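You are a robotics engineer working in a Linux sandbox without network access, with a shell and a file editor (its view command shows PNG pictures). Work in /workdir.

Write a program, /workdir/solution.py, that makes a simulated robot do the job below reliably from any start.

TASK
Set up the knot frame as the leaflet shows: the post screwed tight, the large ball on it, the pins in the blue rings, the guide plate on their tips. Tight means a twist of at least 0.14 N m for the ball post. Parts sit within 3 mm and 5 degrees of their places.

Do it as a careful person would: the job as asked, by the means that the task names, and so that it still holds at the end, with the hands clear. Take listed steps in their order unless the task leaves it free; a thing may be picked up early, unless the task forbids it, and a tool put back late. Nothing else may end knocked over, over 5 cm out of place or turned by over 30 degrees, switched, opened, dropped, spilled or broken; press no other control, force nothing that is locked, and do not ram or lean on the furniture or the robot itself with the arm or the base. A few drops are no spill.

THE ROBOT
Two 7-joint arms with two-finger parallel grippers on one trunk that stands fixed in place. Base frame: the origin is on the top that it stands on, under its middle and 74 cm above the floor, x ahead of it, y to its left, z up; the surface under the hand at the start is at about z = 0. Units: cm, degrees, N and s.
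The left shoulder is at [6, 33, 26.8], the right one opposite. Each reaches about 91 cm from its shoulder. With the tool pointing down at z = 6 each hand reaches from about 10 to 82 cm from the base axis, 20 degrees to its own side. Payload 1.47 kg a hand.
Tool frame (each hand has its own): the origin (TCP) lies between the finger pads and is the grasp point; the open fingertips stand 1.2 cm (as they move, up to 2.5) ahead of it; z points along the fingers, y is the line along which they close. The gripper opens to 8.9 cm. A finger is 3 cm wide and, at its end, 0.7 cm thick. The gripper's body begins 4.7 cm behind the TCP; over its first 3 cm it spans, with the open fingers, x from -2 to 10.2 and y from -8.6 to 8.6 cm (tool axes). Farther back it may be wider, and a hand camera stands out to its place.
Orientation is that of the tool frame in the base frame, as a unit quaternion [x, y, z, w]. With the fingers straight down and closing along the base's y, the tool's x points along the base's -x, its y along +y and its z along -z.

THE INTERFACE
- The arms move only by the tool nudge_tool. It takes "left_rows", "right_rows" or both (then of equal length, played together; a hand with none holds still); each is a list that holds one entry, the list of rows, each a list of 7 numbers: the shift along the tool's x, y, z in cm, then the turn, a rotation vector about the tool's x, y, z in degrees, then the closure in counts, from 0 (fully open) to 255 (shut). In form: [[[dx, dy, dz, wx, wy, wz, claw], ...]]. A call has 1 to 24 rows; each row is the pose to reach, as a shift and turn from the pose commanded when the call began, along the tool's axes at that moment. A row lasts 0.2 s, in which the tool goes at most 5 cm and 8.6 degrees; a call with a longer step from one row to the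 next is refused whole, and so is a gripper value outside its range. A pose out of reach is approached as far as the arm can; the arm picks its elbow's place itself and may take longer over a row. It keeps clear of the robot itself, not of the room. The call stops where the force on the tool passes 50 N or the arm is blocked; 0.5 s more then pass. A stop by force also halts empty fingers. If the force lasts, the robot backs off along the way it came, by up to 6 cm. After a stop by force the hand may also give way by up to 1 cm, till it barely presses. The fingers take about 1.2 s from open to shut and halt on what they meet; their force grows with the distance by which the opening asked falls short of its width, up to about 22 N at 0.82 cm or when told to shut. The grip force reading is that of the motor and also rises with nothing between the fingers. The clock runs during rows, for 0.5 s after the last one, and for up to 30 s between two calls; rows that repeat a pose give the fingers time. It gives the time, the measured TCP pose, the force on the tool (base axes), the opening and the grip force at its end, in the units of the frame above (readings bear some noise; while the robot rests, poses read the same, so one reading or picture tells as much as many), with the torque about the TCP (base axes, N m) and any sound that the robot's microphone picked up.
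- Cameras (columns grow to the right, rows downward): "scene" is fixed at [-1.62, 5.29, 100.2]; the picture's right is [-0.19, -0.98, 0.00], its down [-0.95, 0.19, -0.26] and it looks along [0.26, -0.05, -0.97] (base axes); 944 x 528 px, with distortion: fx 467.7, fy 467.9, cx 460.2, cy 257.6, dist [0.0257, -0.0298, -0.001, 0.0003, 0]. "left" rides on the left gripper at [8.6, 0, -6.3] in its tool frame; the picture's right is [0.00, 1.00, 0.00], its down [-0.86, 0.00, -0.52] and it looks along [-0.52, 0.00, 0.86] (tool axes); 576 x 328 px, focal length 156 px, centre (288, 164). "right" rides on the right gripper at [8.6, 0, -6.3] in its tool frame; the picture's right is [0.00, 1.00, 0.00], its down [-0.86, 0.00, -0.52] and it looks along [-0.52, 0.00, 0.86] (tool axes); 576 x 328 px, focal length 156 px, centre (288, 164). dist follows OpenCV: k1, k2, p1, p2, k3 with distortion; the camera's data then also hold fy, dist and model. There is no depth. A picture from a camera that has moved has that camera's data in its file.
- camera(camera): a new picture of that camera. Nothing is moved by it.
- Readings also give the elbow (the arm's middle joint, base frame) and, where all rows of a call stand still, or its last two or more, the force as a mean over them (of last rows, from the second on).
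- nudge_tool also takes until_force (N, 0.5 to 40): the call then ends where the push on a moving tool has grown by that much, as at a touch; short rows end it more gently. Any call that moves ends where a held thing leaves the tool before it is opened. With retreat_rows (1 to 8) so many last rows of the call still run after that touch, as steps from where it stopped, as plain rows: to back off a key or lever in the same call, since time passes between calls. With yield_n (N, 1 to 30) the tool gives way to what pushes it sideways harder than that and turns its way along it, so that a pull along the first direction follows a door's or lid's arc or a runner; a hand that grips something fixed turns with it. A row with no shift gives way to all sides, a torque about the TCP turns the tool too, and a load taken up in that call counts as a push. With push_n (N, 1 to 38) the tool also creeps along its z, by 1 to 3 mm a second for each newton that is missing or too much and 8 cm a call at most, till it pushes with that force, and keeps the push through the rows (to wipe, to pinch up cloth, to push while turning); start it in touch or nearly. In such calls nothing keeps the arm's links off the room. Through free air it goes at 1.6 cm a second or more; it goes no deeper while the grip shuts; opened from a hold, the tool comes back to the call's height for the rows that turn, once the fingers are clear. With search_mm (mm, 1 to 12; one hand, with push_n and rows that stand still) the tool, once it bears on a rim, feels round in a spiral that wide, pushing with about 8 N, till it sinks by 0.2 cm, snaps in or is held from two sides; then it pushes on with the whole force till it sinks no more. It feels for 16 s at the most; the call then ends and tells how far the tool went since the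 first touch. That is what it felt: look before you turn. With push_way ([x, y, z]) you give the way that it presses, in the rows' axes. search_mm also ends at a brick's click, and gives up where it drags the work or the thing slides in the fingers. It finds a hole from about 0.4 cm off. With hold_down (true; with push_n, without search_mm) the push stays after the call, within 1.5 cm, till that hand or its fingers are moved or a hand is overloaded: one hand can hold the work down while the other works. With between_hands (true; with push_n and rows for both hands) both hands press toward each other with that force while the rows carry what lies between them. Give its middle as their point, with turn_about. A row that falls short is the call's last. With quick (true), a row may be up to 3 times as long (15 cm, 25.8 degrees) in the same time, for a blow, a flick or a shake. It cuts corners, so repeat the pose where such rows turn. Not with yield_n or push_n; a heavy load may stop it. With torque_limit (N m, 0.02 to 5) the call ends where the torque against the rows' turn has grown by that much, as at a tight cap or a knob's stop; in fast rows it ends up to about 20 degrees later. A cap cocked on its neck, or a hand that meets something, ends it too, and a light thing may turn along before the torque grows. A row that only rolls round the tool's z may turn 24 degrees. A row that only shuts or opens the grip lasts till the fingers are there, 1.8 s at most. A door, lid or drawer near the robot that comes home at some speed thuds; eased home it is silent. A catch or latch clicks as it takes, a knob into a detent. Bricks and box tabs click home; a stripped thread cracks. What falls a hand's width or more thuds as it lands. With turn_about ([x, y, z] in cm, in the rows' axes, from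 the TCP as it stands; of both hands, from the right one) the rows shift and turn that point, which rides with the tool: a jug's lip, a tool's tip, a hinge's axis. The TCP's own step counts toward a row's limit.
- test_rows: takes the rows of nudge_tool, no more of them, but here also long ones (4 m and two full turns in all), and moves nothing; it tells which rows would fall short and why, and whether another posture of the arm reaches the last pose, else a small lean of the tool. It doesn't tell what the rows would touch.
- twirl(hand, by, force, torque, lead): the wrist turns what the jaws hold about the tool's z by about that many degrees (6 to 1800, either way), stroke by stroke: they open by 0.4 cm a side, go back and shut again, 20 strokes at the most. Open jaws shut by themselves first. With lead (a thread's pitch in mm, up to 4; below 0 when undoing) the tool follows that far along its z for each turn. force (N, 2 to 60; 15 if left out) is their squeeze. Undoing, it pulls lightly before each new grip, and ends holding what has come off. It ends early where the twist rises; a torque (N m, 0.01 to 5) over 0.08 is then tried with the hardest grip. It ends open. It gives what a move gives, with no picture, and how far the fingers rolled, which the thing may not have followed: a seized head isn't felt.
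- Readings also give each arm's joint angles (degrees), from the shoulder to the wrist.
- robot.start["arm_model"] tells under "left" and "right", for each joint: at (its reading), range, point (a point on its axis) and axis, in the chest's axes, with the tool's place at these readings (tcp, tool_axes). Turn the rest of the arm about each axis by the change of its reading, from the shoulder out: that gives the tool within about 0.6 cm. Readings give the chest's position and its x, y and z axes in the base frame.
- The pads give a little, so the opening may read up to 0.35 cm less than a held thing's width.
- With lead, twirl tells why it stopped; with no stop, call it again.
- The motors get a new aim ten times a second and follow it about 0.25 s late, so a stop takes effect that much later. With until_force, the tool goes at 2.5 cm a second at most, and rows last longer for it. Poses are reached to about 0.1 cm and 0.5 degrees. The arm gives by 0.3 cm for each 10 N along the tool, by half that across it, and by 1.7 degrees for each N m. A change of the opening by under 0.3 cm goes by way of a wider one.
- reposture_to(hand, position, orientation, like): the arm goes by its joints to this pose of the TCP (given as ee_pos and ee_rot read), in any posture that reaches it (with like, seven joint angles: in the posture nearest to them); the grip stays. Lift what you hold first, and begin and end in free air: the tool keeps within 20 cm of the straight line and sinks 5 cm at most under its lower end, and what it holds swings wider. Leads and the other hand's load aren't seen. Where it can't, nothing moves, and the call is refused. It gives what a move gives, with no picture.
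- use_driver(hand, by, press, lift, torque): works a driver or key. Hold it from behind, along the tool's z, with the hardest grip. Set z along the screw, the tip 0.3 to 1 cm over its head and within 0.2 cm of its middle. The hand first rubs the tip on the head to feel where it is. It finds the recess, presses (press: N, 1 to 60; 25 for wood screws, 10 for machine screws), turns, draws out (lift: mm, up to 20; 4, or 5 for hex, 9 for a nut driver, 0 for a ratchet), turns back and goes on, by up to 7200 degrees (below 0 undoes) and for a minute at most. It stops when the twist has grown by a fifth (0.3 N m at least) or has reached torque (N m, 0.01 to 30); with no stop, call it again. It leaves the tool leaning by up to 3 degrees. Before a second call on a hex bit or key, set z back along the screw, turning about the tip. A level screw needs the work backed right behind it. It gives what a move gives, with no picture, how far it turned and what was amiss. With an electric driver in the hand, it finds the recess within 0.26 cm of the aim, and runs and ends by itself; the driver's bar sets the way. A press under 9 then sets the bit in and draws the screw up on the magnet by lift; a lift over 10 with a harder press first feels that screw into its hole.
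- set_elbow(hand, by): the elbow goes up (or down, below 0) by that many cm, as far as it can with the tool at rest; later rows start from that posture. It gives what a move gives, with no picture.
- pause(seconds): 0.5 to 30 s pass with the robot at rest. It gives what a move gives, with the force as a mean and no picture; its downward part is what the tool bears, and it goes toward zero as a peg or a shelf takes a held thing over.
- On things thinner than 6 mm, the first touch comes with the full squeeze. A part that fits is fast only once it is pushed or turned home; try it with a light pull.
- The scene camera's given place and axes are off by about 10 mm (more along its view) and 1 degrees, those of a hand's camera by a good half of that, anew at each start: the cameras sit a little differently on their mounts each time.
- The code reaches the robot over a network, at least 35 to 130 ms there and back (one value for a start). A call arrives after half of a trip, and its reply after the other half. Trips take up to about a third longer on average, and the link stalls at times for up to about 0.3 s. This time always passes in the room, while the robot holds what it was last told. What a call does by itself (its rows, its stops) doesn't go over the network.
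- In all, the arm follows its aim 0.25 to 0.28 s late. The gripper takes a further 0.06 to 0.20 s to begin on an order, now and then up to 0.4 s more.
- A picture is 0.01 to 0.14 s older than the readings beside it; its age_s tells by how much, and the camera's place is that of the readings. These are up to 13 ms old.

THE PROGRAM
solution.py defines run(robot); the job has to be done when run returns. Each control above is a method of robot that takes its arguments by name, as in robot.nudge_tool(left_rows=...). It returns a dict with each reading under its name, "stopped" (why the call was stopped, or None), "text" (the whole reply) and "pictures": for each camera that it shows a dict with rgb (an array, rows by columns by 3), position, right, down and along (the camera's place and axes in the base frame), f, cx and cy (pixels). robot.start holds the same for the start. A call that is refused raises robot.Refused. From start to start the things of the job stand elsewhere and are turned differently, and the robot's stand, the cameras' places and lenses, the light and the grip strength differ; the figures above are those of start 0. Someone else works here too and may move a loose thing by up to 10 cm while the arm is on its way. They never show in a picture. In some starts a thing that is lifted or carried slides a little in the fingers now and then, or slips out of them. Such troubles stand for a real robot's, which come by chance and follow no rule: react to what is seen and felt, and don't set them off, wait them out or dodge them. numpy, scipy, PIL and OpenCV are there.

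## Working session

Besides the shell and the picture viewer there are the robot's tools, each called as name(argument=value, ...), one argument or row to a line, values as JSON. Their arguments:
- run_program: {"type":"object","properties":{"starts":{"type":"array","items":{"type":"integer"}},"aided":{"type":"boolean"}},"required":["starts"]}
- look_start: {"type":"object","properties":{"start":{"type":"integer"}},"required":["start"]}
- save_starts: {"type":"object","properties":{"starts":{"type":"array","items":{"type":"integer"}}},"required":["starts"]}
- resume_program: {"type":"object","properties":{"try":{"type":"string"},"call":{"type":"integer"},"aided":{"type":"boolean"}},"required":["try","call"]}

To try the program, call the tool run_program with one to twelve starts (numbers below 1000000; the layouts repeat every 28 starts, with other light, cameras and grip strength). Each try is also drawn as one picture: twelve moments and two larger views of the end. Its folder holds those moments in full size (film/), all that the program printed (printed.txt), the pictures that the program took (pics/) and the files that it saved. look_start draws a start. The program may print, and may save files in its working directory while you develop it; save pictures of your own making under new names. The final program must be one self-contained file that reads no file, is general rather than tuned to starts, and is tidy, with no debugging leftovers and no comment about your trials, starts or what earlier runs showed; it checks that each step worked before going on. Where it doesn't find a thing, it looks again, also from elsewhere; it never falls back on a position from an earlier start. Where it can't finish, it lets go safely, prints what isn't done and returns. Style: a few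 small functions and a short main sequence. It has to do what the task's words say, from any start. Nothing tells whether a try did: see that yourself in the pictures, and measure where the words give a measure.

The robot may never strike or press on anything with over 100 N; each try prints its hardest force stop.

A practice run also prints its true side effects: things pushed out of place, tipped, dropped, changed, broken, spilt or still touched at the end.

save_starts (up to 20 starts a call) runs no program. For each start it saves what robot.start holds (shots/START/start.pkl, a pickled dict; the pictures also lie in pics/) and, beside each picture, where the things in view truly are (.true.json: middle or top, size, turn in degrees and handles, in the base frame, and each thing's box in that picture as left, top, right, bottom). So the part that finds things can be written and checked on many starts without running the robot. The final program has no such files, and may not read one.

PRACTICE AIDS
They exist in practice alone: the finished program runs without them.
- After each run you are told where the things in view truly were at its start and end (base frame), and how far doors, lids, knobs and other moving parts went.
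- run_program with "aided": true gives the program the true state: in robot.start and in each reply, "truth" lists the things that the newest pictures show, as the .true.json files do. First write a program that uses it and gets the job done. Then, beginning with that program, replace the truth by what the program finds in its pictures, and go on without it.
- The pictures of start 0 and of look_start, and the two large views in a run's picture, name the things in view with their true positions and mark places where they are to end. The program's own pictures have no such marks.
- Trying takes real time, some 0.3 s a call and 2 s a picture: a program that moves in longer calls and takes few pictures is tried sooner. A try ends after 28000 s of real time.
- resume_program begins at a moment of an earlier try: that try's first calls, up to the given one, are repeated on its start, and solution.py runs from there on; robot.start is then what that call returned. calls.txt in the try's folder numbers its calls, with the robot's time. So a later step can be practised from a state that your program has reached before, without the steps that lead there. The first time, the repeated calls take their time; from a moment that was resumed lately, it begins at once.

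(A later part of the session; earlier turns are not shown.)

```bash
cd /workdir && cat src/c1_see.py
```

```text
# ---------------------------------------------------------------- pictures

# Colours as (warmth, greenness), measured against the grey of the table.
HUES = {'grey': [(0, 0)], 'slate': [(-0.27, -0.02)], 'green': [(-0.31, 0.4), (-0.2, 0.2)],
        'wood': [(0.27, 0.02), (0.43, 0.05)], 'brown': [(0.63, -0.02), (0.48, -0.05)],
        'brass': [(1.15, 0.33), (0.75, 0.22), (0.4, 0.18)], 'paint': [(0.5, -0.2), (0.1, -0.14), (-0.3, -0.2)],
        'other': [(0.03, 0.38), (-0.9, -0.05), (1.5, -0.15), (0.9, -0.45)]}


def colours(rgb, table):
    """Warmth, greenness and lightness of each pixel, against those of the pixels marked as table."""
    red, green, blue = np.moveaxis(np.log(cv2.GaussianBlur(rgb, (0, 0), 0.6) + 8), 2, 0)
    colour = np.dstack([red - blue, green - (red + blue) / 2, (red + green + blue) / 3])
    return colour - np.median(colour[table], 0)


def tone_maps(colour):
    """For each tone, how much every pixel has of it."""
    warm, greenish, light = np.moveaxis(colour, 2, 0).copy()
    off = np.array([np.min([(warm - a) ** 2 + 4 * (greenish - b) ** 2 for a, b in hues], 0) for hues in HUES.values()])
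    share = np.exp((off.min(0) - off) / 0.015)
    tones = dict(zip(HUES, share / share.sum(0)))
    gleam = cv2.morphologyEx(light, cv2.MORPH_TOPHAT, cv2.getStructuringElement(cv2.MORPH_ELLIPSE, (9, 9)))
    tones['steel'] = cv2.dilate(np.clip(gleam / 0.15 - 0.4, 0, 1) * (tones['grey'] + tones['slate']), np.ones((3, 3)))
    tones['painted wood'] = tones['wood'] + tones['brown'] + tones['paint']
    tones['paper'] = np.clip(-warm / 0.06, -2, 2.5)
    tones['anything'] = np.maximum(1 - tones['grey'], np.clip((-0.6 - light) / 0.3, 0, 1))
    return tones


def blocked(eye, points, boxes):
    """Which points are hidden from the eye by boxes, each given as a pose and half its size."""
    frames, halves = inverse(np.array([b[0] for b in boxes])), np.array([b[1] for b in boxes])[:, None]
    start = (frames[:, :3, :3] @ eye + frames[:, :3, 3])[:, None]
    way = (points - eye - 0.25 * unit(points - eye)) @ frames[:, :3, :3].transpose(0, 2, 1) + 1e-9
    a, b = (-halves - start) / way, (halves - start) / way
    return (np.maximum(np.minimum(a, b).max(2), 0) < np.minimum(np.maximum(a, b).min(2), 1)).any(0)


def facing(kind, at, eye):
    """The pose of a round part, spun so that its x axis points to the eye."""
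    if kind.form == 'box':
        return at
    local = apply(inverse(at), eye)
    return at @ upright((0, 0, 0), heading(local)) @ pose(turn=(0, tilt(unit(local)) - 90 if kind.form == 'ball' else 0, 0))


class View:
    """One picture from a hand's camera."""

    def __init__(self, hand, picture):
        self.hand, self.rgb = hand, picture['rgb'].astype(np.float32)
        self.lens = np.array([[picture['f'], 0, picture['cx']], [0, picture['f'], picture['cy']], [0, 0, 1]])
        self.tool, self.given = hand.tool, hand.tool @ hand.holder
        self.fingers = [(self.tool @ pose(((x + x2) / 2, side * (max(y, 0) + y2) / 2, z - 5)), ((x2 - x) / 2, (y2 - max(y, 0)) / 2, 5))
                        for x, x2, y, y2, z in hand_boxes(hand.gap)[:5] for side in (1, -1)]
        height, width = self.rgb.shape[:2]
        rays = grid(np.arange(2, height, 4), np.arange(2, width, 4), [1])[:, (1, 0, 2)] @ inverse(self.lens).T @ self.given[:3, :3].T
        ground = self.eye + rays * self.eye[2] / np.maximum(-rays[:, 2:], 0.01)
        clear = ~blocked(self.eye, ground, self.fingers)
        table = clear & (abs(ground - (25, 0, 0)) < (20, 45, 1)).all(1)
        self.clear, table = (cv2.resize(mask.reshape(-1, width // 4).astype(np.float32), (width, height))
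                             for mask in (clear, table if table.sum() > 200 else clear))
        self.colour = colours(self.rgb, table > 0.5)
        self.tones = tone_maps(self.colour)

    @property
    def camera(self):
        return self.given @ pose(self.hand.mount[:3], self.hand.mount[3:])

    @property
    def eye(self):
        return self.camera[:3, 3]

    def pixels(self, points):
        seen = apply(inverse(self.camera), points) @ self.lens.T
        return seen[..., :2] / np.maximum(seen[..., 2:], 1e-3)

    def layers(self, image, xs, ys, zs):
        """The image laid onto level grids at the heights zs."""
        project = self.lens @ inverse(self.camera)[:3]
        warps = (project @ [[0, xs[1] - xs[0], xs[0]], [ys[1] - ys[0], 0, ys[0]], [0, 0, z], [0, 0, 1]] for z in zs)
        ahead = (np.add.outer(xs * project[2, 0], ys * project[2, 1])[..., None] + zs * project[2, 2] + project[2, 3]) > 2
        return ahead * np.dstack([cv2.warpPerspective(image, warp, (len(ys), len(xs)), flags=cv2.WARP_INVERSE_MAP | cv2.INTER_LINEAR)
                                  for warp in warps])

    def outline(self, kind, at, others, inner=False):
        """The visible edge samples: points, pixels, the way outward in the picture, and pixels outward per cm."""
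        eye, at = self.eye, facing(kind, at, self.eye)
        points, along, first, second = np.moveaxis(kind.edges @ at[:3, :3].T, 1, 0)
        points = points + at[:3, 3]
        sight = unit(eye - points)
        a, b = (first * sight).sum(1), (second * sight).sum(1)
        pixels = self.pixels(points)
        keep = (a * b < 0) | (inner & (np.minimum(a, b) > 0.2))
        keep &= ((pixels > 4) & (pixels < np.array(self.rgb.shape[1::-1]) - 5)).all(1)
        keep[keep] = ~blocked(eye, points[keep], self.fingers + [(t.at, t.kind.half) for t in others if t.at is not None])
        points, pixels = points[keep], pixels[keep]
        across = unit(self.pixels(points + 0.01 * along[keep]) - pixels)[:, ::-1] * (1, -1)
        outward = ((self.pixels(points + 0.01 * (first + second)[keep]) - pixels) * across).sum(1, keepdims=True)
        across, local = np.where(outward < 0, -across, across), apply(inverse(self.camera), points)
        slopes = np.c_[across, -(across * local[:, :2]).sum(1) / local[:, 2]] * self.lens[0, 0] / local[:, 2:]
        return points, pixels, across, slopes @ self.camera[:3, :3].T


def profiles(image, pixels, across, steps):
    """The image's values at these steps (in pixels) across each edge sample."""
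    places = (pixels[:, None] + across[:, None] * np.asarray(steps)[..., None]).astype(np.float32)
    return cv2.remap(image, places, None, cv2.INTER_LINEAR, borderMode=cv2.BORDER_REPLICATE)


def ridges(view, pixels, across, widths):
    """Whether a grey bar of these widths stands out from what lies on both its sides."""
    steps = np.outer(widths, -np.linspace(0, 1, 7))
    steps[:, (0, -1)] += (1.5, -1.5)
    colour = profiles(view.colour, pixels, across, steps)
    inside, change = colour[:, 1:-1] - colour[:, :1], colour[:, -1:] - colour[:, :1]
    blend = np.clip((inside * change).sum(2) / (length(change) ** 2 + 1e-6), 0, 1)
    greyish = length(colour[:, 1:-1, :2]) < 0.22
    return np.clip((greyish * length(inside - blend[..., None] * change)).max(1) / 0.07 - 0.4, 0, 1)


def evidence(kind, at, views, others):
    """For each visible sample of the outline: near 1 if the part's tone ends there, near 0 if not."""
    out = []
    for view in views:
        _, pixels, across, slopes = view.outline(kind, at, others)
        if len(pixels) and kind is PIN:
            out.extend(ridges(view, pixels, across, 0.8 * length(slopes)))
        elif len(pixels):
            steps = np.outer(np.maximum(1.6, 0.25 * length(slopes)), (-1, 1))
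            out.extend(np.clip(profiles(view.tones[kind.tone], pixels, across, steps) @ (1, -1), -1, 1))
    return out


def match(kind, at, views, others=()):
    samples = evidence(kind, at, views, others)
    return np.sum(samples) / (len(samples) + 3)


def edge_offsets(view, kind, at, others, window, fine):
    """How far outward the picture's edges lie from the model's: points, pixels per cm, offsets, weights."""
    points, pixels, across, slopes = view.outline(kind, at, others, inner=fine)
    if not len(points):
        return points, slopes, np.zeros(0), np.zeros(0)
    steps = np.arange(-2.5 * window - 0.5, 2.5 * window + 0.6, 0.5)
    values = profiles(view.rgb if fine else view.tones[kind.tone], pixels, across, steps)
    rise, steps = values[:, 2:] - values[:, :-2], steps[1:-1]
    strength = (length(rise) / 25) ** 3 if fine else (np.maximum(-rise, 0) / 0.2) ** 2
    strength = strength * np.exp(-0.5 * (steps / window) ** 2)
    total = strength.sum(1) + 1e-9
    return points, slopes, strength @ steps / total, total / (total + 2)


def levers(points, slopes, origin):
    return np.c_[slopes, np.radians(np.cross(points - origin, slopes))]


COARSE = [(5, False), (4, False), (3, False), (2, False), (1.5, False)]
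FINE = [(1.2, True), (1.0, True), (0.8, True), (0.8, True), (0.8, True)]
MOUNT_SLACK = np.array([0.7, 0.7, 1.0, 0.7, 0.7, 0.7])


def adjust(loose, views, others=(), passes=COARSE + FINE, hands=()):
    """Moves things, and the cameras on the given hands, till the models' edges lie on those in the pictures.

    loose maps each thing to its slack, a 6 x 6 matrix whose columns are likely shifts and turns.
    """
    unknowns = [*loose, *hands]
    starts = {thing: thing.at for thing in loose}
    values = np.array([np.zeros(6) for _ in loose] + [hand.mount / MOUNT_SLACK for hand in hands])
    for window, fine in passes:
        normal, right = np.eye(values.size), -values.ravel()
        for (thing, slack), view in product(loose.items(), views):
            points, slopes, offsets, weights = edge_offsets(view, thing.kind, thing.at, [t for t in others if t is not thing], window, fine)
            rows = np.zeros((len(points), *values.shape))
            rows[:, unknowns.index(thing)] = levers(points, slopes, thing.at[:3, 3]) @ slack
            if view.hand in hands:
                rows[:, unknowns.index(view.hand)] = -levers(points, slopes, view.eye) @ np.kron(np.eye(2), view.camera[:3, :3]) * MOUNT_SLACK
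            rows = rows.reshape(len(points), values.size)
            weights = weights / (1 + (offsets / (0.6 * window)) ** 2) / window ** 2
            normal += rows.T * weights @ rows
            right += rows.T * weights @ offsets
        values += np.linalg.solve(normal, right).reshape(values.shape)
        for (thing, slack), value in zip(loose.items(), values):
            thing.at = shifted(starts[thing], slack @ value)
        for hand, value in zip(hands, values[len(loose):]):
            hand.mount = value * MOUNT_SLACK


FLAT = np.diag([1, 1, 0, 0, 0, 10.0])
FREE = np.diag([1, 1, 1, 15, 15, 15.0])


def fitted(kind, at, slack, views, others=(), passes=COARSE + FINE):
    """The match and the pose of the best fit near the given pose."""
    trial = Thing(kind, at)
    adjust({trial: slack}, views, others, passes)
    return match(kind, trial.at, views, others), trial.at


# ---------------------------------------------------------------- finding things

CELL = 0.35
XS, YS = np.arange(-2, 60, CELL), np.arange(-45, 45, CELL)


def volume(views, tone, zs):
    """For the cells over the table: the share of the views that see this tone there."""
    found = sum(view.layers(view.tones[tone] * view.clear, XS, YS, zs) for view in views)
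    return found / np.maximum(sum(view.layers(view.clear, XS, YS, zs) for view in views), 2)


def guesses(kind, turns, views, top, count):
    """Poses at which the kind fills cells of its tone and leaves those beside it empty, the best first."""
    zs = np.arange(0.3, top, CELL)
    cells, corner = volume(views, kind.tone, zs), np.array([XS[0], YS[0], zs[0]])
    random = np.random.default_rng(0)
    seeds = random.permutation(np.argwhere(cells > 0.55 * cells.max()))[:3000]
    cells = np.pad(cells, 64)
    inside = random.permutation(kind.skin)[:40] * np.maximum(1 - 0.4 / np.array(kind.half), 0)
    found = []
    for turn in turns:
        skin, body = apply(turn, kind.skin), apply(turn, inside)
        hull = cv2.convexHull(skin[:, :2].astype(np.float32))[:, 0]
        edge = np.vstack([np.linspace(a, b, int(length(b - a) * 2) + 1, endpoint=False) + 0.6 * unit(b - a)[::-1] * (1, -1)
                          for a, b in zip(hull, np.roll(hull, -1, 0))])
        beside = np.c_[edge, skin[cKDTree(skin[:, :2]).query(edge, 4)[1], 2].mean(1)]
        anchor = body[length(body).argmin()]
        places = corner + seeds * CELL - anchor

        def filled(points):
            offsets = np.round((points - anchor) / CELL).astype(int) + 64
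            return cells.ravel()[(seeds @ cells.strides)[:, None] // 4 + offsets @ cells.strides // 4].mean(1)

        scores = filled(body) - filled(random.permutation(beside)[:40]) - 0.04 * abs(places[:, 2] + skin[:, 2].min())
        found += [(scores[i], pose(places[i]) @ turn) for i in np.argsort(-scores)[:40]]
    best = []
    for _, at in sorted(found, key=lambda f: -f[0]):
        near = [other for other in best if apart(at, other) < 3]
        if len(near) < 3 and all(differ(kind, at, other) > 1.0 for other in near):
            best.append(at)
        if len(best) == count:
            break
    return best


def differ(kind, a, b):
    """How far a part's surface at one pose lies from that at another, at most."""
    return cKDTree(apply(a, kind.skin)).query(apply(b, kind.skin[::5]))[0].max()


def find_leaflet(views):
    """The leaflet's pose, from the line where its cool white meets the table."""
    paper = volume(views, 'paper', np.array([0.2]))[..., 0]
    feet, best = grid(span(31, 56, 0.4), span(-20, 20, 1.5), [0]), (-np.inf, None)
    for yaw in span(-20, 20, 2):
        across = apply(upright((0, 0, 0), yaw), grid((-1, 1), span(-21, 21, 1.5), [0]))
        cells = ((feet[:, None, :2] + across[:, :2] - (XS[0], YS[0])) / CELL).astype(np.float32)
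        before, beyond = np.split(cv2.remap(paper, cells[..., 1], cells[..., 0], cv2.INTER_LINEAR), 2, 1)
        scores = np.clip(beyond - before, -1, 1).mean(1)
        best = max(best, (scores.max(), upright(feet[scores.argmax()], yaw)), key=lambda b: b[0])
    return best[0], best[1] @ pose(turn=(0, -63.2, 0)) @ pose((14.85, 0, 0))


def find_clutter(views, known):
    """Points on whatever else lies on the table: the cells that hardly any view sees through."""
    zs = np.arange(0.3, 6, CELL)
    solid = np.minimum.accumulate(volume(views, 'anything', zs) > 0.8, 2)
    solid &= ~binary_erosion(solid, border_value=0)
    points = grid(XS, YS, zs)[solid.ravel()]
    return points[cKDTree(known[:, :2]).query(points[:, :2])[0] > 0.7]
```

```bash
cd /workdir && cat src/b_hand.py src/d_plan.py
```

```text
# ---------------------------------------------------------------- the hands

OPEN = 8.87


class Hand:
    def __init__(self, robot, name):
        self.robot, self.name, self.side = robot, name, 1 if name == 'left' else -1
        self.shoulder = np.array([6.0, 33.0 * self.side, 26.8])
        self.reply = robot.start
        self.claw = 0
        self.mount = np.zeros(6)        # how the camera sits off its given place: shift and turn
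        self.parked = False

    @property
    def tool(self):
        out = pose(self.reply[self.name + '_ee_pos'])
        out[:3, :3] = Rotation.from_quat(self.reply[self.name + '_ee_rot']).as_matrix()
        return out

    @property
    def gap(self):
        return self.reply[self.name + '_finger_gap']

    def roll(self, tool):
        """The wrist's roll from the direction of the shoulder; its joint ends near 0 and 360."""
        return (yaw_and_lean(tool)[0] - heading(tool[:3, 3] - self.shoulder)) % 360

    def path(self, stops, start=None, step=4.0):
        """Poses along straight lines through the stops; the wrist turns the way its joint allows."""
        def coordinates(tool, near):
            roll = self.roll(tool)
            if near is not None and not 25 < roll < 335 and not 60 < near < 300:
                roll += 360 * round((near - roll) / 360)
            return np.r_[tool[:3, 3], roll + heading(tool[:3, 3] - self.shoulder), yaw_and_lean(tool)[1]], roll

        by_joint = 180 + self.side * self.reply[self.name + '_joint angles'][6]
        here, roll = coordinates(self.tool, by_joint) if start is None else coordinates(start, None)
        poses = []
        for stop in stops:
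            there, roll = coordinates(stop, roll)
            change = there - here
            count = max(1, int(np.ceil(max(np.linalg.norm(change[:3]) / step, abs(change[3:]).sum() / 8))))
            for c in here + np.outer(np.arange(1, count + 1) / count, change):
                poses.append(tool_at(c[:3], c[3]) @ pose(turn=(c[4], c[5], 0)))
            here = there
        return poses

    def rows(self, poses):
        """The poses as steps from the measured pose, with turns that grow without a jump."""
        rows, turn = [], np.zeros(3)
        for relative in (inverse(self.tool) @ p for p in poses):
            new = turn_of(relative)
            other = new - 360 * new / max(np.linalg.norm(new), 1e-9)
            turn = min(new, other, key=lambda t: np.linalg.norm(t - turn)) if np.linalg.norm(new) > 1 else new
            rows.append([*map(float, relative[:3, 3]), *map(float, turn), self.claw])
        return {self.name + '_rows': [rows]}

    def play(self, poses, **options):
        """Runs the poses; tells whether something stopped the hand."""
        self.parked = False
        for first in range(0, len(poses), 22):
            some = poses[first:first + 22]
            self.reply = self.robot.nudge_tool(**self.rows(some + some[-1:] * 2), **options)
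            if self.reply['stopped']:
                return True
        return False

    def move(self, *stops):
        self.play(self.path(stops))
        if apart(self.tool, stops[-1]) > 1.5:
            raise Trouble(f'the {self.name} hand did not get where it should')

    def feel(self, goal, force=4.0, step=1.0):
        """Goes slowly to the goal; tells whether it touched something on the way."""
        return self.play(self.path([goal], step=step), until_force=force)

    def settle(self, goal, within=0.04):
        for _ in range(4):
            if apart(self.tool, goal) < within and np.linalg.norm(turn_of(inverse(goal) @ self.tool)) < 0.5:
                break
            aim = goal.copy()
            aim[:3, 3] += 0.25 * (self.tool[:3, 3] - goal[:3, 3])
            self.play([aim])

    def open_to(self, gap):
        self.claw = int(np.clip(round((OPEN - gap) / 0.0351), 0, 255)) if gap else 255
        self.play([self.tool])

    def reaches(self, stops):
        poses = self.path(stops)
        some = [poses[i] for i in np.unique(np.linspace(0, len(poses) - 1, 24).round().astype(int))]
        try:
            return 'every row is in reach' in self.robot.test_rows(**self.rows(some))['text']
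        except self.robot.Refused:
            return False

    def mirrored(self, x, y, z, yaw, pitch=0):
        return tool_at((x, y * self.side, z), yaw * self.side, pitch)


# ---------------------------------------------------------------- planning

def grasps(thing):
    """Tool poses that take the thing between the pads, from above or leaning."""
    kind, at = thing.kind, thing.at
    body = apply(at, kind.skin)
    floor, top = body[:, 2].min(), body[:, 2].max()
    standing = kind is BALL or abs(at[2, 2]) > 0.9
    if kind.square:
        yaws = [heading(axis) + turn for axis in at[:3, :2].T if abs(axis[2]) < 0.5 for turn in (90, 270)]
    else:
        yaws = range(0, 360, 15) if standing else [heading(at[:3, 2]), heading(-at[:3, 2])]
    overlap = min(kind.skin[:, 2].max() - kind.grip, 2.0)
    middle = apply(at, np.array([0, 0, kind.grip + overlap / 2]))
    if kind is BALL or (kind.square and at[2, 2] < 0.9):
        middle = np.r_[(body.min(0) + body.max(0))[:2] / 2, (floor + top) / 2]
    lowest = floor + min(kind.grip, 0.6 if standing else 0.15)
    for yaw, pitch in itertools.product(yaws, [0] if kind is PIN and standing else [0, 15, -15, 30, -30, 45, -45]):
        tool = backed(tool_at(middle, yaw, pitch), fingertips(kind.width) - overlap / 2)
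        corner = tool[2, 3] + fingertips(kind.width) * tool[2, 2] - 1.5 * abs(tool[2, 0])
        yield raised(tool, max(0, lowest - corner))


def awkwardness(hand, tool):
    """How poorly a pose suits this arm; infinite if it is not worth trying."""
    wrist = backed(tool, 25)[:3, 3]
    reach = np.linalg.norm((wrist - hand.shoulder)[:2])
    roll, lean = abs(hand.roll(tool) - 180), tilt(-tool[:3, 2])
    if roll > 150 or lean > 80 or not 17 < reach < 70:
        return np.inf
    return lean / 15 + (roll / 150) ** 4 + max(0, 27 - reach) / 3 + max(0, reach - 45) / 15


def crowding(tool, gap, obstacles):
    """How near a pose comes to other things; infinite if it touches them."""
    room = clearance(tool, gap, obstacles)
    lowest = apply(tool, np.array([(11.6, 0, -6), (-6.1, 0, -7.5), (-6.2, 0, -15.5)]))[:, 2].min()
    return np.inf if room < 0.1 or lowest < 1.5 else 2.5 / room


def nearby(points, at, radius=28):
    return points[np.linalg.norm(points[:, :2] - at[:2, 3], axis=1) < radius]


def symmetric(kind, goal):
    return [goal @ upright((0, 0, 0), yaw) for yaw in range(0, 360, 90 if kind.square else 30)]


def route(hand, goal, obstacles, load=None, start=None):
    """Stops of the lowest free way to the goal. load: points of a held thing in the tool's frame."""
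    start = hand.tool if start is None else start
    tree = cKDTree(obstacles)

    def room(tool):
        held = 3.0 if load is None else tree.query(apply(tool, load[::3]))[0].min()
        return min(held, clearance(tool, OPEN if load is None else hand.gap, obstacles))

    def lifted(tool, height):
        return raised(tool, max(0, height - tool[2, 3]))

    hanging = 8.0 if load is None else max(tool[2, 3] - apply(tool, load)[:, 2].min() for tool in (start, goal))
    margin = min(1.5, room(start) - 0.1, room(goal) - 0.1)
    for height, detour in itertools.product(hanging + np.arange(6, 32, 3), (False, True)):
        first, last = lifted(start, height), lifted(goal, height)
        middle = last.copy()
        middle[:2, 3] = 27, (first[1, 3] + last[1, 3]) / 2
        stops = [first, middle, last, goal] if detour else [first, last, goal]
        if all(room(tool) >= margin for tool in hand.path(stops, start, step=1.5)):
            return stops
    raise Trouble('no free way for the hand')
```

```bash
cd /workdir && cat src/e_job.py src/c_truth.py src/z_debug.py; cat off.py logs.py
```

```text
# ---------------------------------------------------------------- handling

class Bench:
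    """The hands, what they have seen, and the moves that all steps share."""

    def __init__(self, robot):
        self.robot = robot
        self.hands = [Hand(robot, 'left'), Hand(robot, 'right')]
        self.base, self.rack, self.leaflet = Thing(BASE), Thing(RACK), Thing(LEAFLET)
        self.block, self.post, self.ball, self.plate = Thing(BLOCK), Thing(POST), Thing(BALL), Thing(PLATE)
        self.pins = [Thing(PIN) for _ in SLOTS]
        self.things = [self.base, self.rack, self.leaflet, self.block, self.post, self.ball, self.plate, *self.pins]
        self.body = robot_body()

    def on_base(self, z, x=0, y=0):
        return self.base.at @ pose((x, y, z))

    def obstacles(self, *without):
        known = [apply(t.at, t.kind.skin) for t in self.things if t.at is not None and t not in without]
        return np.vstack([self.body, self.eyes.clutter, *known])

    def free_spot(self, thing):
        spots = grid(span(18, 34, 1), span(-20, 20, 1), [0]).reshape(-1, 3)
        room = cKDTree(self.obstacles(thing)[:, :2]).query(spots[:, :2])[0]
        return pose(spots[room.argmax()])

    def park(self, hand):
        if not hand.parked:
            over = hand.tool
            if over[2, 3] < 30:
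                hand.move(*route(hand, hand.mirrored(30, 22, 34, 150), self.obstacles()))
            hand.move(hand.mirrored(40, 38, 35, 170), hand.mirrored(27, 69, 35, 200))
            hand.parked = True

    def take_turn(self, hand):
        """Makes this hand the one that works; the other waits far to its side."""
        self.park(self.hands[hand is self.hands[0]])
        if hand.parked:
            hand.move(hand.mirrored(40, 38, 35, 170), hand.mirrored(30, 18, 32, 150))

    def travel(self, hand, goal, held=None):
        load = None if held is None else apply(inverse(hand.tool) @ held.at, held.kind.skin)
        hand.move(*route(hand, goal, self.obstacles(held), load))

    def choose(self, thing, goal):
        """The hand, its grasp and the thing's turn at the goal that leave the most room."""
        kind, obstacles = thing.kind, self.obstacles(thing)
        here, there = nearby(obstacles, thing.at), nearby(obstacles, goal)
        picks = []
        for grasp in grasps(thing):
            cost, opening = min((crowding(grasp, kind.width + extra, here) + 1 / extra, kind.width + extra) for extra in (1.2, 2.6))
            picks += [(cost + awkwardness(hand, grasp) + 0.5 * hand.parked, hand, grasp, opening) for hand in self.hands]
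        options = []
        for cost, hand, grasp, opening in sorted(picks, key=lambda p: p[0])[:30]:
            ends = [(end, end @ inverse(thing.at) @ grasp) for end in symmetric(kind, goal)]
            for end, tool in sorted(ends, key=lambda e: awkwardness(hand, e[1]))[:4]:
                total = cost + awkwardness(hand, tool) + min(crowding(tool, kind.width + 1.0, there), 30) / 4
                options.append((total + abs(hand.roll(tool) - hand.roll(grasp)) / 400, hand, grasp, opening, end))
        refused = []
        for total, hand, grasp, opening, end in sorted(options, key=lambda o: o[0]):
            if not np.isfinite(total) or any(hand is h and grasp is g for h, g in refused):
                continue
            self.take_turn(hand)
            tool = end @ inverse(thing.at) @ grasp
            if hand.reaches([raised(backed(grasp, 10), 6), backed(grasp, 10), grasp, backed(grasp, 12), raised(tool, 6), tool]):
                return hand, grasp, opening, end
            refused.append((hand, grasp))
        raise Trouble(f'no way to grip the {kind.name}')

    def approach(self, hand, thing, grasp):
        """Comes down in stages and looks at each, since the thing may have been moved meanwhile."""
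        relative = inverse(thing.at) @ grasp
        for distance in (10, 4.5, 0):
            if distance < 10 and hand.feel(backed(thing.at @ relative, distance)):
                raise Trouble(f'touched something on the way to the {thing.kind.name}')
            self.eyes.check(thing, hand)
        hand.settle(thing.at @ relative, 0.08)

    def pick(self, thing, goal):
        hand, grasp, opening, end = self.choose(thing, goal)
        hand.open_to(opening)
        self.travel(hand, backed(grasp, 10))
        self.approach(hand, thing, grasp)
        hand.open_to(0)
        self.keep_hold(hand, thing)
        return hand, end

    def keep_hold(self, hand, thing):
        if abs(hand.gap - thing.kind.width + 0.1) > 0.35:
            raise Trouble(f'the {thing.kind.name} is not in the fingers')

    def carry(self, hand, thing, hover):
        """Lifts the held thing and brings it to the hover pose, as it is seen to sit in the fingers."""
        held = inverse(hand.tool) @ thing.at
        hand.move(backed(hand.tool, 4))
        for _ in range(3):
            self.keep_hold(hand, thing)
            thing.at = hand.tool @ held
            self.eyes.in_hand(thing, hand)
            held = inverse(hand.tool) @ thing.at
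            if apart(thing.at, hover) > 2:
                self.travel(hand, hover @ inverse(held), thing)
            else:
                hand.settle(hover @ inverse(held))
                return held

    def lower(self, hand, thing, held, goal, rim):
        """Feels the thing down over the rim to the goal, searching if it bears on the rim."""
        def height():
            self.keep_hold(hand, thing)
            return (hand.tool @ held)[2, 3]

        target = goal @ inverse(held)
        if hand.feel(target, 5, 0.3) and height() > rim - 0.35:
            hand.play([hand.tool], push_n=8, search_mm=3, push_way=[*map(float, -hand.tool[2, :3])])
            if height() > rim - 0.2:
                raise Trouble(f'the {thing.kind.name} did not go in')
            if height() > goal[2, 3] + 0.3:
                hand.feel(raised(hand.tool, goal[2, 3] - height()), 5, 0.3)
        return height()

    def release(self, hand, thing, at):
        hand.open_to(thing.kind.width + 1.2)
        thing.at = at
        hand.move(backed(hand.tool, 5))
        self.eyes.check(thing, hand)

    def place(self, thing, goal, rim, drop=0.0):
        hand, end = self.pick(thing, raised(goal, drop))
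        held = self.carry(hand, thing, raised(end, rim + 0.5 - end[2, 3]))
        self.lower(hand, thing, held, end, rim)
        self.release(hand, thing, raised(end, -drop))
        return hand

    def recover(self):
        for hand in self.hands:
            if not hand.parked:
                hand.open_to(min(OPEN, hand.gap + 1.5))
                hand.move(backed(hand.tool, 6))


# ---------------------------------------------------------------- the steps

def seat_block(bench):
    if apart(bench.ball.at, bench.base.at) < 7:
        bench.place(bench.ball, bench.free_spot(bench.ball), 0.3)
    bench.place(bench.block, bench.on_base(BASE_TOP), STUD_TOP)


def screw_post(bench):
    hand = bench.place(bench.post, bench.on_base(4.2), STUD_TOP)
    grasp = tool_at(bench.on_base(7.7)[:3, 3], heading(bench.base.at[:3, 3] - hand.shoulder) + 180)
    hand.move(raised(grasp, 7))
    hand.feel(grasp)
    hand.settle(grasp)
    for _ in range(4):
        hand.reply = bench.robot.twirl(hand=hand.name, by=1800, force=15, torque=0.2, lead=1.25)
        if 'torque' in (hand.reply['stopped'] or ''):
            break
    bench.post.at = bench.on_base(BLOCK_TOP)
    hand.open_to(3.6)
    hand.move(backed(hand.tool, 5))


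def seat_ball(bench):
    bench.place(bench.ball, bench.on_base(6.7), 7.2)


def seat_pin(bench, pin, corner):
    bench.place(pin, bench.on_base(BASE_TOP, *corner), BLOCK_TOP, drop=1.2)


def seat_plate(bench):
    bench.place(bench.plate, bench.on_base(11.2), 12.7)


def run(robot):
    bench = Bench(robot)
    bench.eyes.survey()
    steps = [(seat_block,), (screw_post,), (seat_ball,), *[(seat_pin, p, c) for p, c in zip(bench.pins, CORNERS)], (seat_plate,)]
    for step, *args in steps:
        for _ in range(3):
            try:
                step(bench, *args)
                break
            except Trouble as trouble:
                print('TROUBLE', trouble)
                bench.recover()
                bench.eyes.search()
        else:
            return
    for hand in bench.hands:
        bench.park(hand)

import pickle
NAMES={BLOCK:'pin block',POST:'ball post',BALL:'large core ball',PLATE:'guide plate',PIN:'frame pin'}
class Eyes:
    def __init__(s,bench): s.b=bench; s.clutter=np.zeros((0,3)); s.log=[]; s.truth=[]; s.other={}
    def look(s,hand,tag):
        r=s.b.robot.camera(camera=hand.name); s.truth=r['truth']
        pic=dict(r['pictures'][hand.name]); pic['png']=cv2.imencode('.png',pic.pop('rgb'))[1]
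        s.log.append(dict(tag=tag,hand=hand.name,pic=pic,truth=r['truth'],tool=hand.tool,gap=hand.gap,t=hand.reply['t'],belief=[(t.kind.name,None if t.at is None else t.at.copy()) for t in s.b.things]))
        pickle.dump(s.log,open('log.pkl','wb'))
    def true(s,thing):
        c=[t for t in s.truth if t['name']==NAMES[thing.kind]]
        if not c: return None
        H=thing.kind.skin[:,2].max()/2
        if thing.at is not None: c.sort(key=lambda t:np.linalg.norm(np.subtract(t['centre'],apply(thing.at,np.array([0,0,H])))))
        t=c[0]
        if t['tilt']>4 and thing.kind is not BALL: print('TILTED',t)
        yaw=t['yaw']
        if thing.at is not None:
            old=heading(thing.at[:3,0]); yaw=yaw+90*round((old-yaw)/90) if thing.kind.square else old
        return upright(np.subtract(t['centre'],(0,0,H)),yaw)
    def absorb(s):
        b=s.b
        for t in (b.block,b.post,b.ball,b.plate):
            a=s.true(t)
            if a is not None: t.at=a
        for t in s.truth:
            if t['name']=='small core ball' and b.base.at is None:
                c=np.array(t['centre'])*(1,1,0); b.base.at=upright(c+(-12.03,6.95,0)); b.rack.at=upright(c+(-8.5,-9.1,0),-28)
                for p,x in zip(b.pins,SLOTS): p.at=b.rack.at@pose((x,0,PIN_FLOOR))
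            if t['name']=='knot frame leaflet': b.leaflet.at=upright((*t['centre'][:2],0),t['yaw']+90)@pose((-9.65,0,0))
            elif t['name'] not in NAMES.values() and 'leaflet' not in t['name']:
                r=max(t['size'][:2])/2; s.other[t['name']]=tube(r,0,t['foot_top_z'][1])+(*t['centre'][:2],0)
        if s.other: s.clutter=np.vstack(list(s.other.values()))
    def survey(s):
        b=s.b
        for h in sorted(b.hands,key=lambda h:h.side*h.tool[1,3]):
            h.move(raised(h.tool,max(0,33-h.tool[2,3])),h.mirrored(40,33,35,40))
        for h in b.hands:
            for v in [(34,20,32,20),(26,26,32,160),(20,9,30,215)]:
                h.move(h.mirrored(*v)); s.look(h,'survey'); s.absorb()
            for roll in (290,180,70) if h.side>0 else (70,180,290):
                at=b.on_base(11.5)[:3,3]; g=tool_at(at,heading(at-h.shoulder)+roll)
                b.travel(h,g); s.look(h,'calib'); s.absorb()
            if h.side>0: b.park(h)
    def search(s):
        h=[h for h in s.b.hands if not h.parked][0]
        for v in [(34,10,32,20),(26,10,32,160)]:
            s.b.travel(h,h.mirrored(*v)); s.look(h,'search'); s.absorb()
    def check(s,thing,hand):
        s.look(hand,'check '+thing.kind.name); a=s.true(thing)
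        if a is None: print('   not listed',thing.kind.name); return
        d=apart(a,thing.at)
        if d>.25: print('check',thing.kind.name,'off by',(a[:3,3]-thing.at[:3,3]).round(2),'tool',hand.tool[:3,3])
        if d>1: raise Trouble('moved')
        if thing.at[2,3]<1.1 and thing.kind is not PIN: thing.at=a
    def in_hand(s,thing,hand):
        s.look(hand,'held '+thing.kind.name); a=s.true(thing)
        if a is None: print('   not listed',thing.kind.name); return
        if apart(a,thing.at)>.2: print('SLID',thing.kind.name,(inverse(hand.tool)@a-inverse(hand.tool)@thing.at)[:3,3].round(2),'t',hand.reply['t']); thing.at=a


# ---- development only
def _wrap():
    import time
    T0=time.time()
    play=Hand.play
    def p2(s,poses,**o):
        r=play(s,poses,**o)
        if r or 'push_n' in o: print('     stop',s.reply['t'],s.name,s.tool[:3,3],'aim',poses[-1][:3,3].round(2),'F',s.reply[s.name+'_ft_force'],'gap',s.gap,list(o)[:1],str(s.reply['stopped'])[14:90])
        elif apart(s.tool,poses[-1])>1: print('     SHORT',s.reply['t'],s.name,s.tool[:3,3],'aim',poses[-1][:3,3].round(2))
        return r
    Hand.play=p2
    reaches=Hand.reaches
    def r2(s,stops):
        r=reaches(s,stops)
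        if not r: print('     unreachable',s.name,stops[2][:3,3].round(1),np.round(yaw_and_lean(stops[2])[0]),yaw_and_lean(stops[2])[1].round())
        return r
    Hand.reaches=r2
    choose=Bench.choose
    def c2(s,thing,goal):
        t=time.time(); h,g,o,e=choose(s,thing,goal); y,l=yaw_and_lean(g)
        print(f"[{h.reply['t']:.0f}s real {time.time()-T0:.0f}] {thing.kind.name} at {thing.at[:3,3].round(2)} {h.name} yaw {y:.0f} pitch {l[1]:.0f} open {o:.1f} room {clearance(g,o,s.obstacles(thing)):.1f} plan {time.time()-t:.1f}s")
        return h,g,o,e
    Bench.choose=c2
    global run
    run0=run
    def run(robot):
        np.set_printoptions(suppress=True)
        import sys,io
        out=sys.stdout; sys.stdout=open('dbg.txt','w',buffering=1)
        try: run0(robot)
        except Exception:
            import traceback; traceback.print_exc(file=sys.stdout); raise
        finally: print('real',round(time.time()-T0)); sys.stdout=out
_wrap()
import numpy as np,cv2,time,types,sys
from logs import load,bgr
from sheet import sheet
np.set_printoptions(suppress=True,precision=2,linewidth=200)
exec(open('src/a_shapes.py').read()+open('src/c1_see.py').read())
LENS = pose((8.6, 0, -6.3), (0, -31.12, 0)) @ pose(turn=(0, 0, 90))
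class H:
    def __init__(s,n): s.name=n; s.mount=np.zeros(6); s.gap=8.87; s.holder=LENS
NAMES={BLOCK:'pin block',POST:'ball post',BALL:'large core ball',PLATE:'guide plate',PIN:'frame pin'}
def view(e,hands):
    h=hands[e['hand']]; h.gap=e['gap']; h.tool=e['tool']; v=View(h,e['pic']); v.e=e; return v
def truth(L,kind):
    for e in L:
        for t in e['truth']:
            if kind in (BASE,RACK) and t['name']=='small core ball':
                c=np.array(t['centre'])*(1,1,0); return upright(c+(-12.03,6.95,.6)) if kind is BASE else upright(c+(-8.5,-9.1,1.1),-28)
            if t['name']==NAMES.get(kind): return upright(t['centre'],t['yaw'])
def draw(v,things,s=3,box=None,others=()):
    im=cv2.resize(v.rgb[...,::-1].astype(np.uint8),None,fx=s,fy=s,interpolation=cv2.INTER_CUBIC); P=[]
    for t in things:
        p,px,ac,_=v.outline(t.kind,t.at,[o for o in list(things)+list(others) if o is not t],True); P.append(px)
        for q in px: cv2.circle(im,tuple(np.round(((q+.5)*s-.5)*16).astype(int)),12,(0,255,0),-1,cv2.LINE_AA,4)
    if box:
        c=(v.pixels(things[0].at[:3,3])*s).astype(int); c=np.clip(c,box//2,np.array(im.shape[1::-1])-box//2); im=im[c[1]-box//2:c[1]+box//2,c[0]-box//2:c[0]+box//2]
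    return im
RUNS=['011','012_start8','012_start24','012_start23','012_start3']
def setup(r,ee=False):
    L=load(r); hands={n:H(n) for n in('left','right')}
    V=[view(e,hands) for e in L[:12]]
    if ee:
        for v in V: v.given=v.e['tool']@LENS
    T={k:Thing(k,truth(L,k)) for k in(BASE,RACK,BLOCK,PLATE,POST,BALL)}
    for k in(BLOCK,PLATE,POST): T[k].at[2,3]=k.half[2]
    F=list(T.values())
    adjust({T[BASE]:FLAT},V,F,[(8,False),(6,False)]+COARSE,list(hands.values()))
    adjust({t:FLAT for t in F},V,F,COARSE[2:]+FINE+FINE,list(hands.values()))
    return L,hands,V,T
import pickle,glob,cv2,numpy as np
def load(n):
    "n: run number or 'NNN_startS'"
    L=pickle.load(open(glob.glob(f'/workdir/runs/{int(n):03d}_*/log.pkl' if str(n).isdigit() else f'/workdir/runs/{n}/log.pkl')[0],'rb'))
    for e in L:
        if 'png' in e['pic']: e['pic']['rgb']=cv2.imdecode(e['pic']['png'],1)
    return L
def bgr(e,label=None):
    im=e['pic']['rgb'][...,::-1].copy()
    cv2.putText(im,label or f"{e['hand']} {e['tag']}",(3,14),0,.5,(0,255,255),1); return im
```

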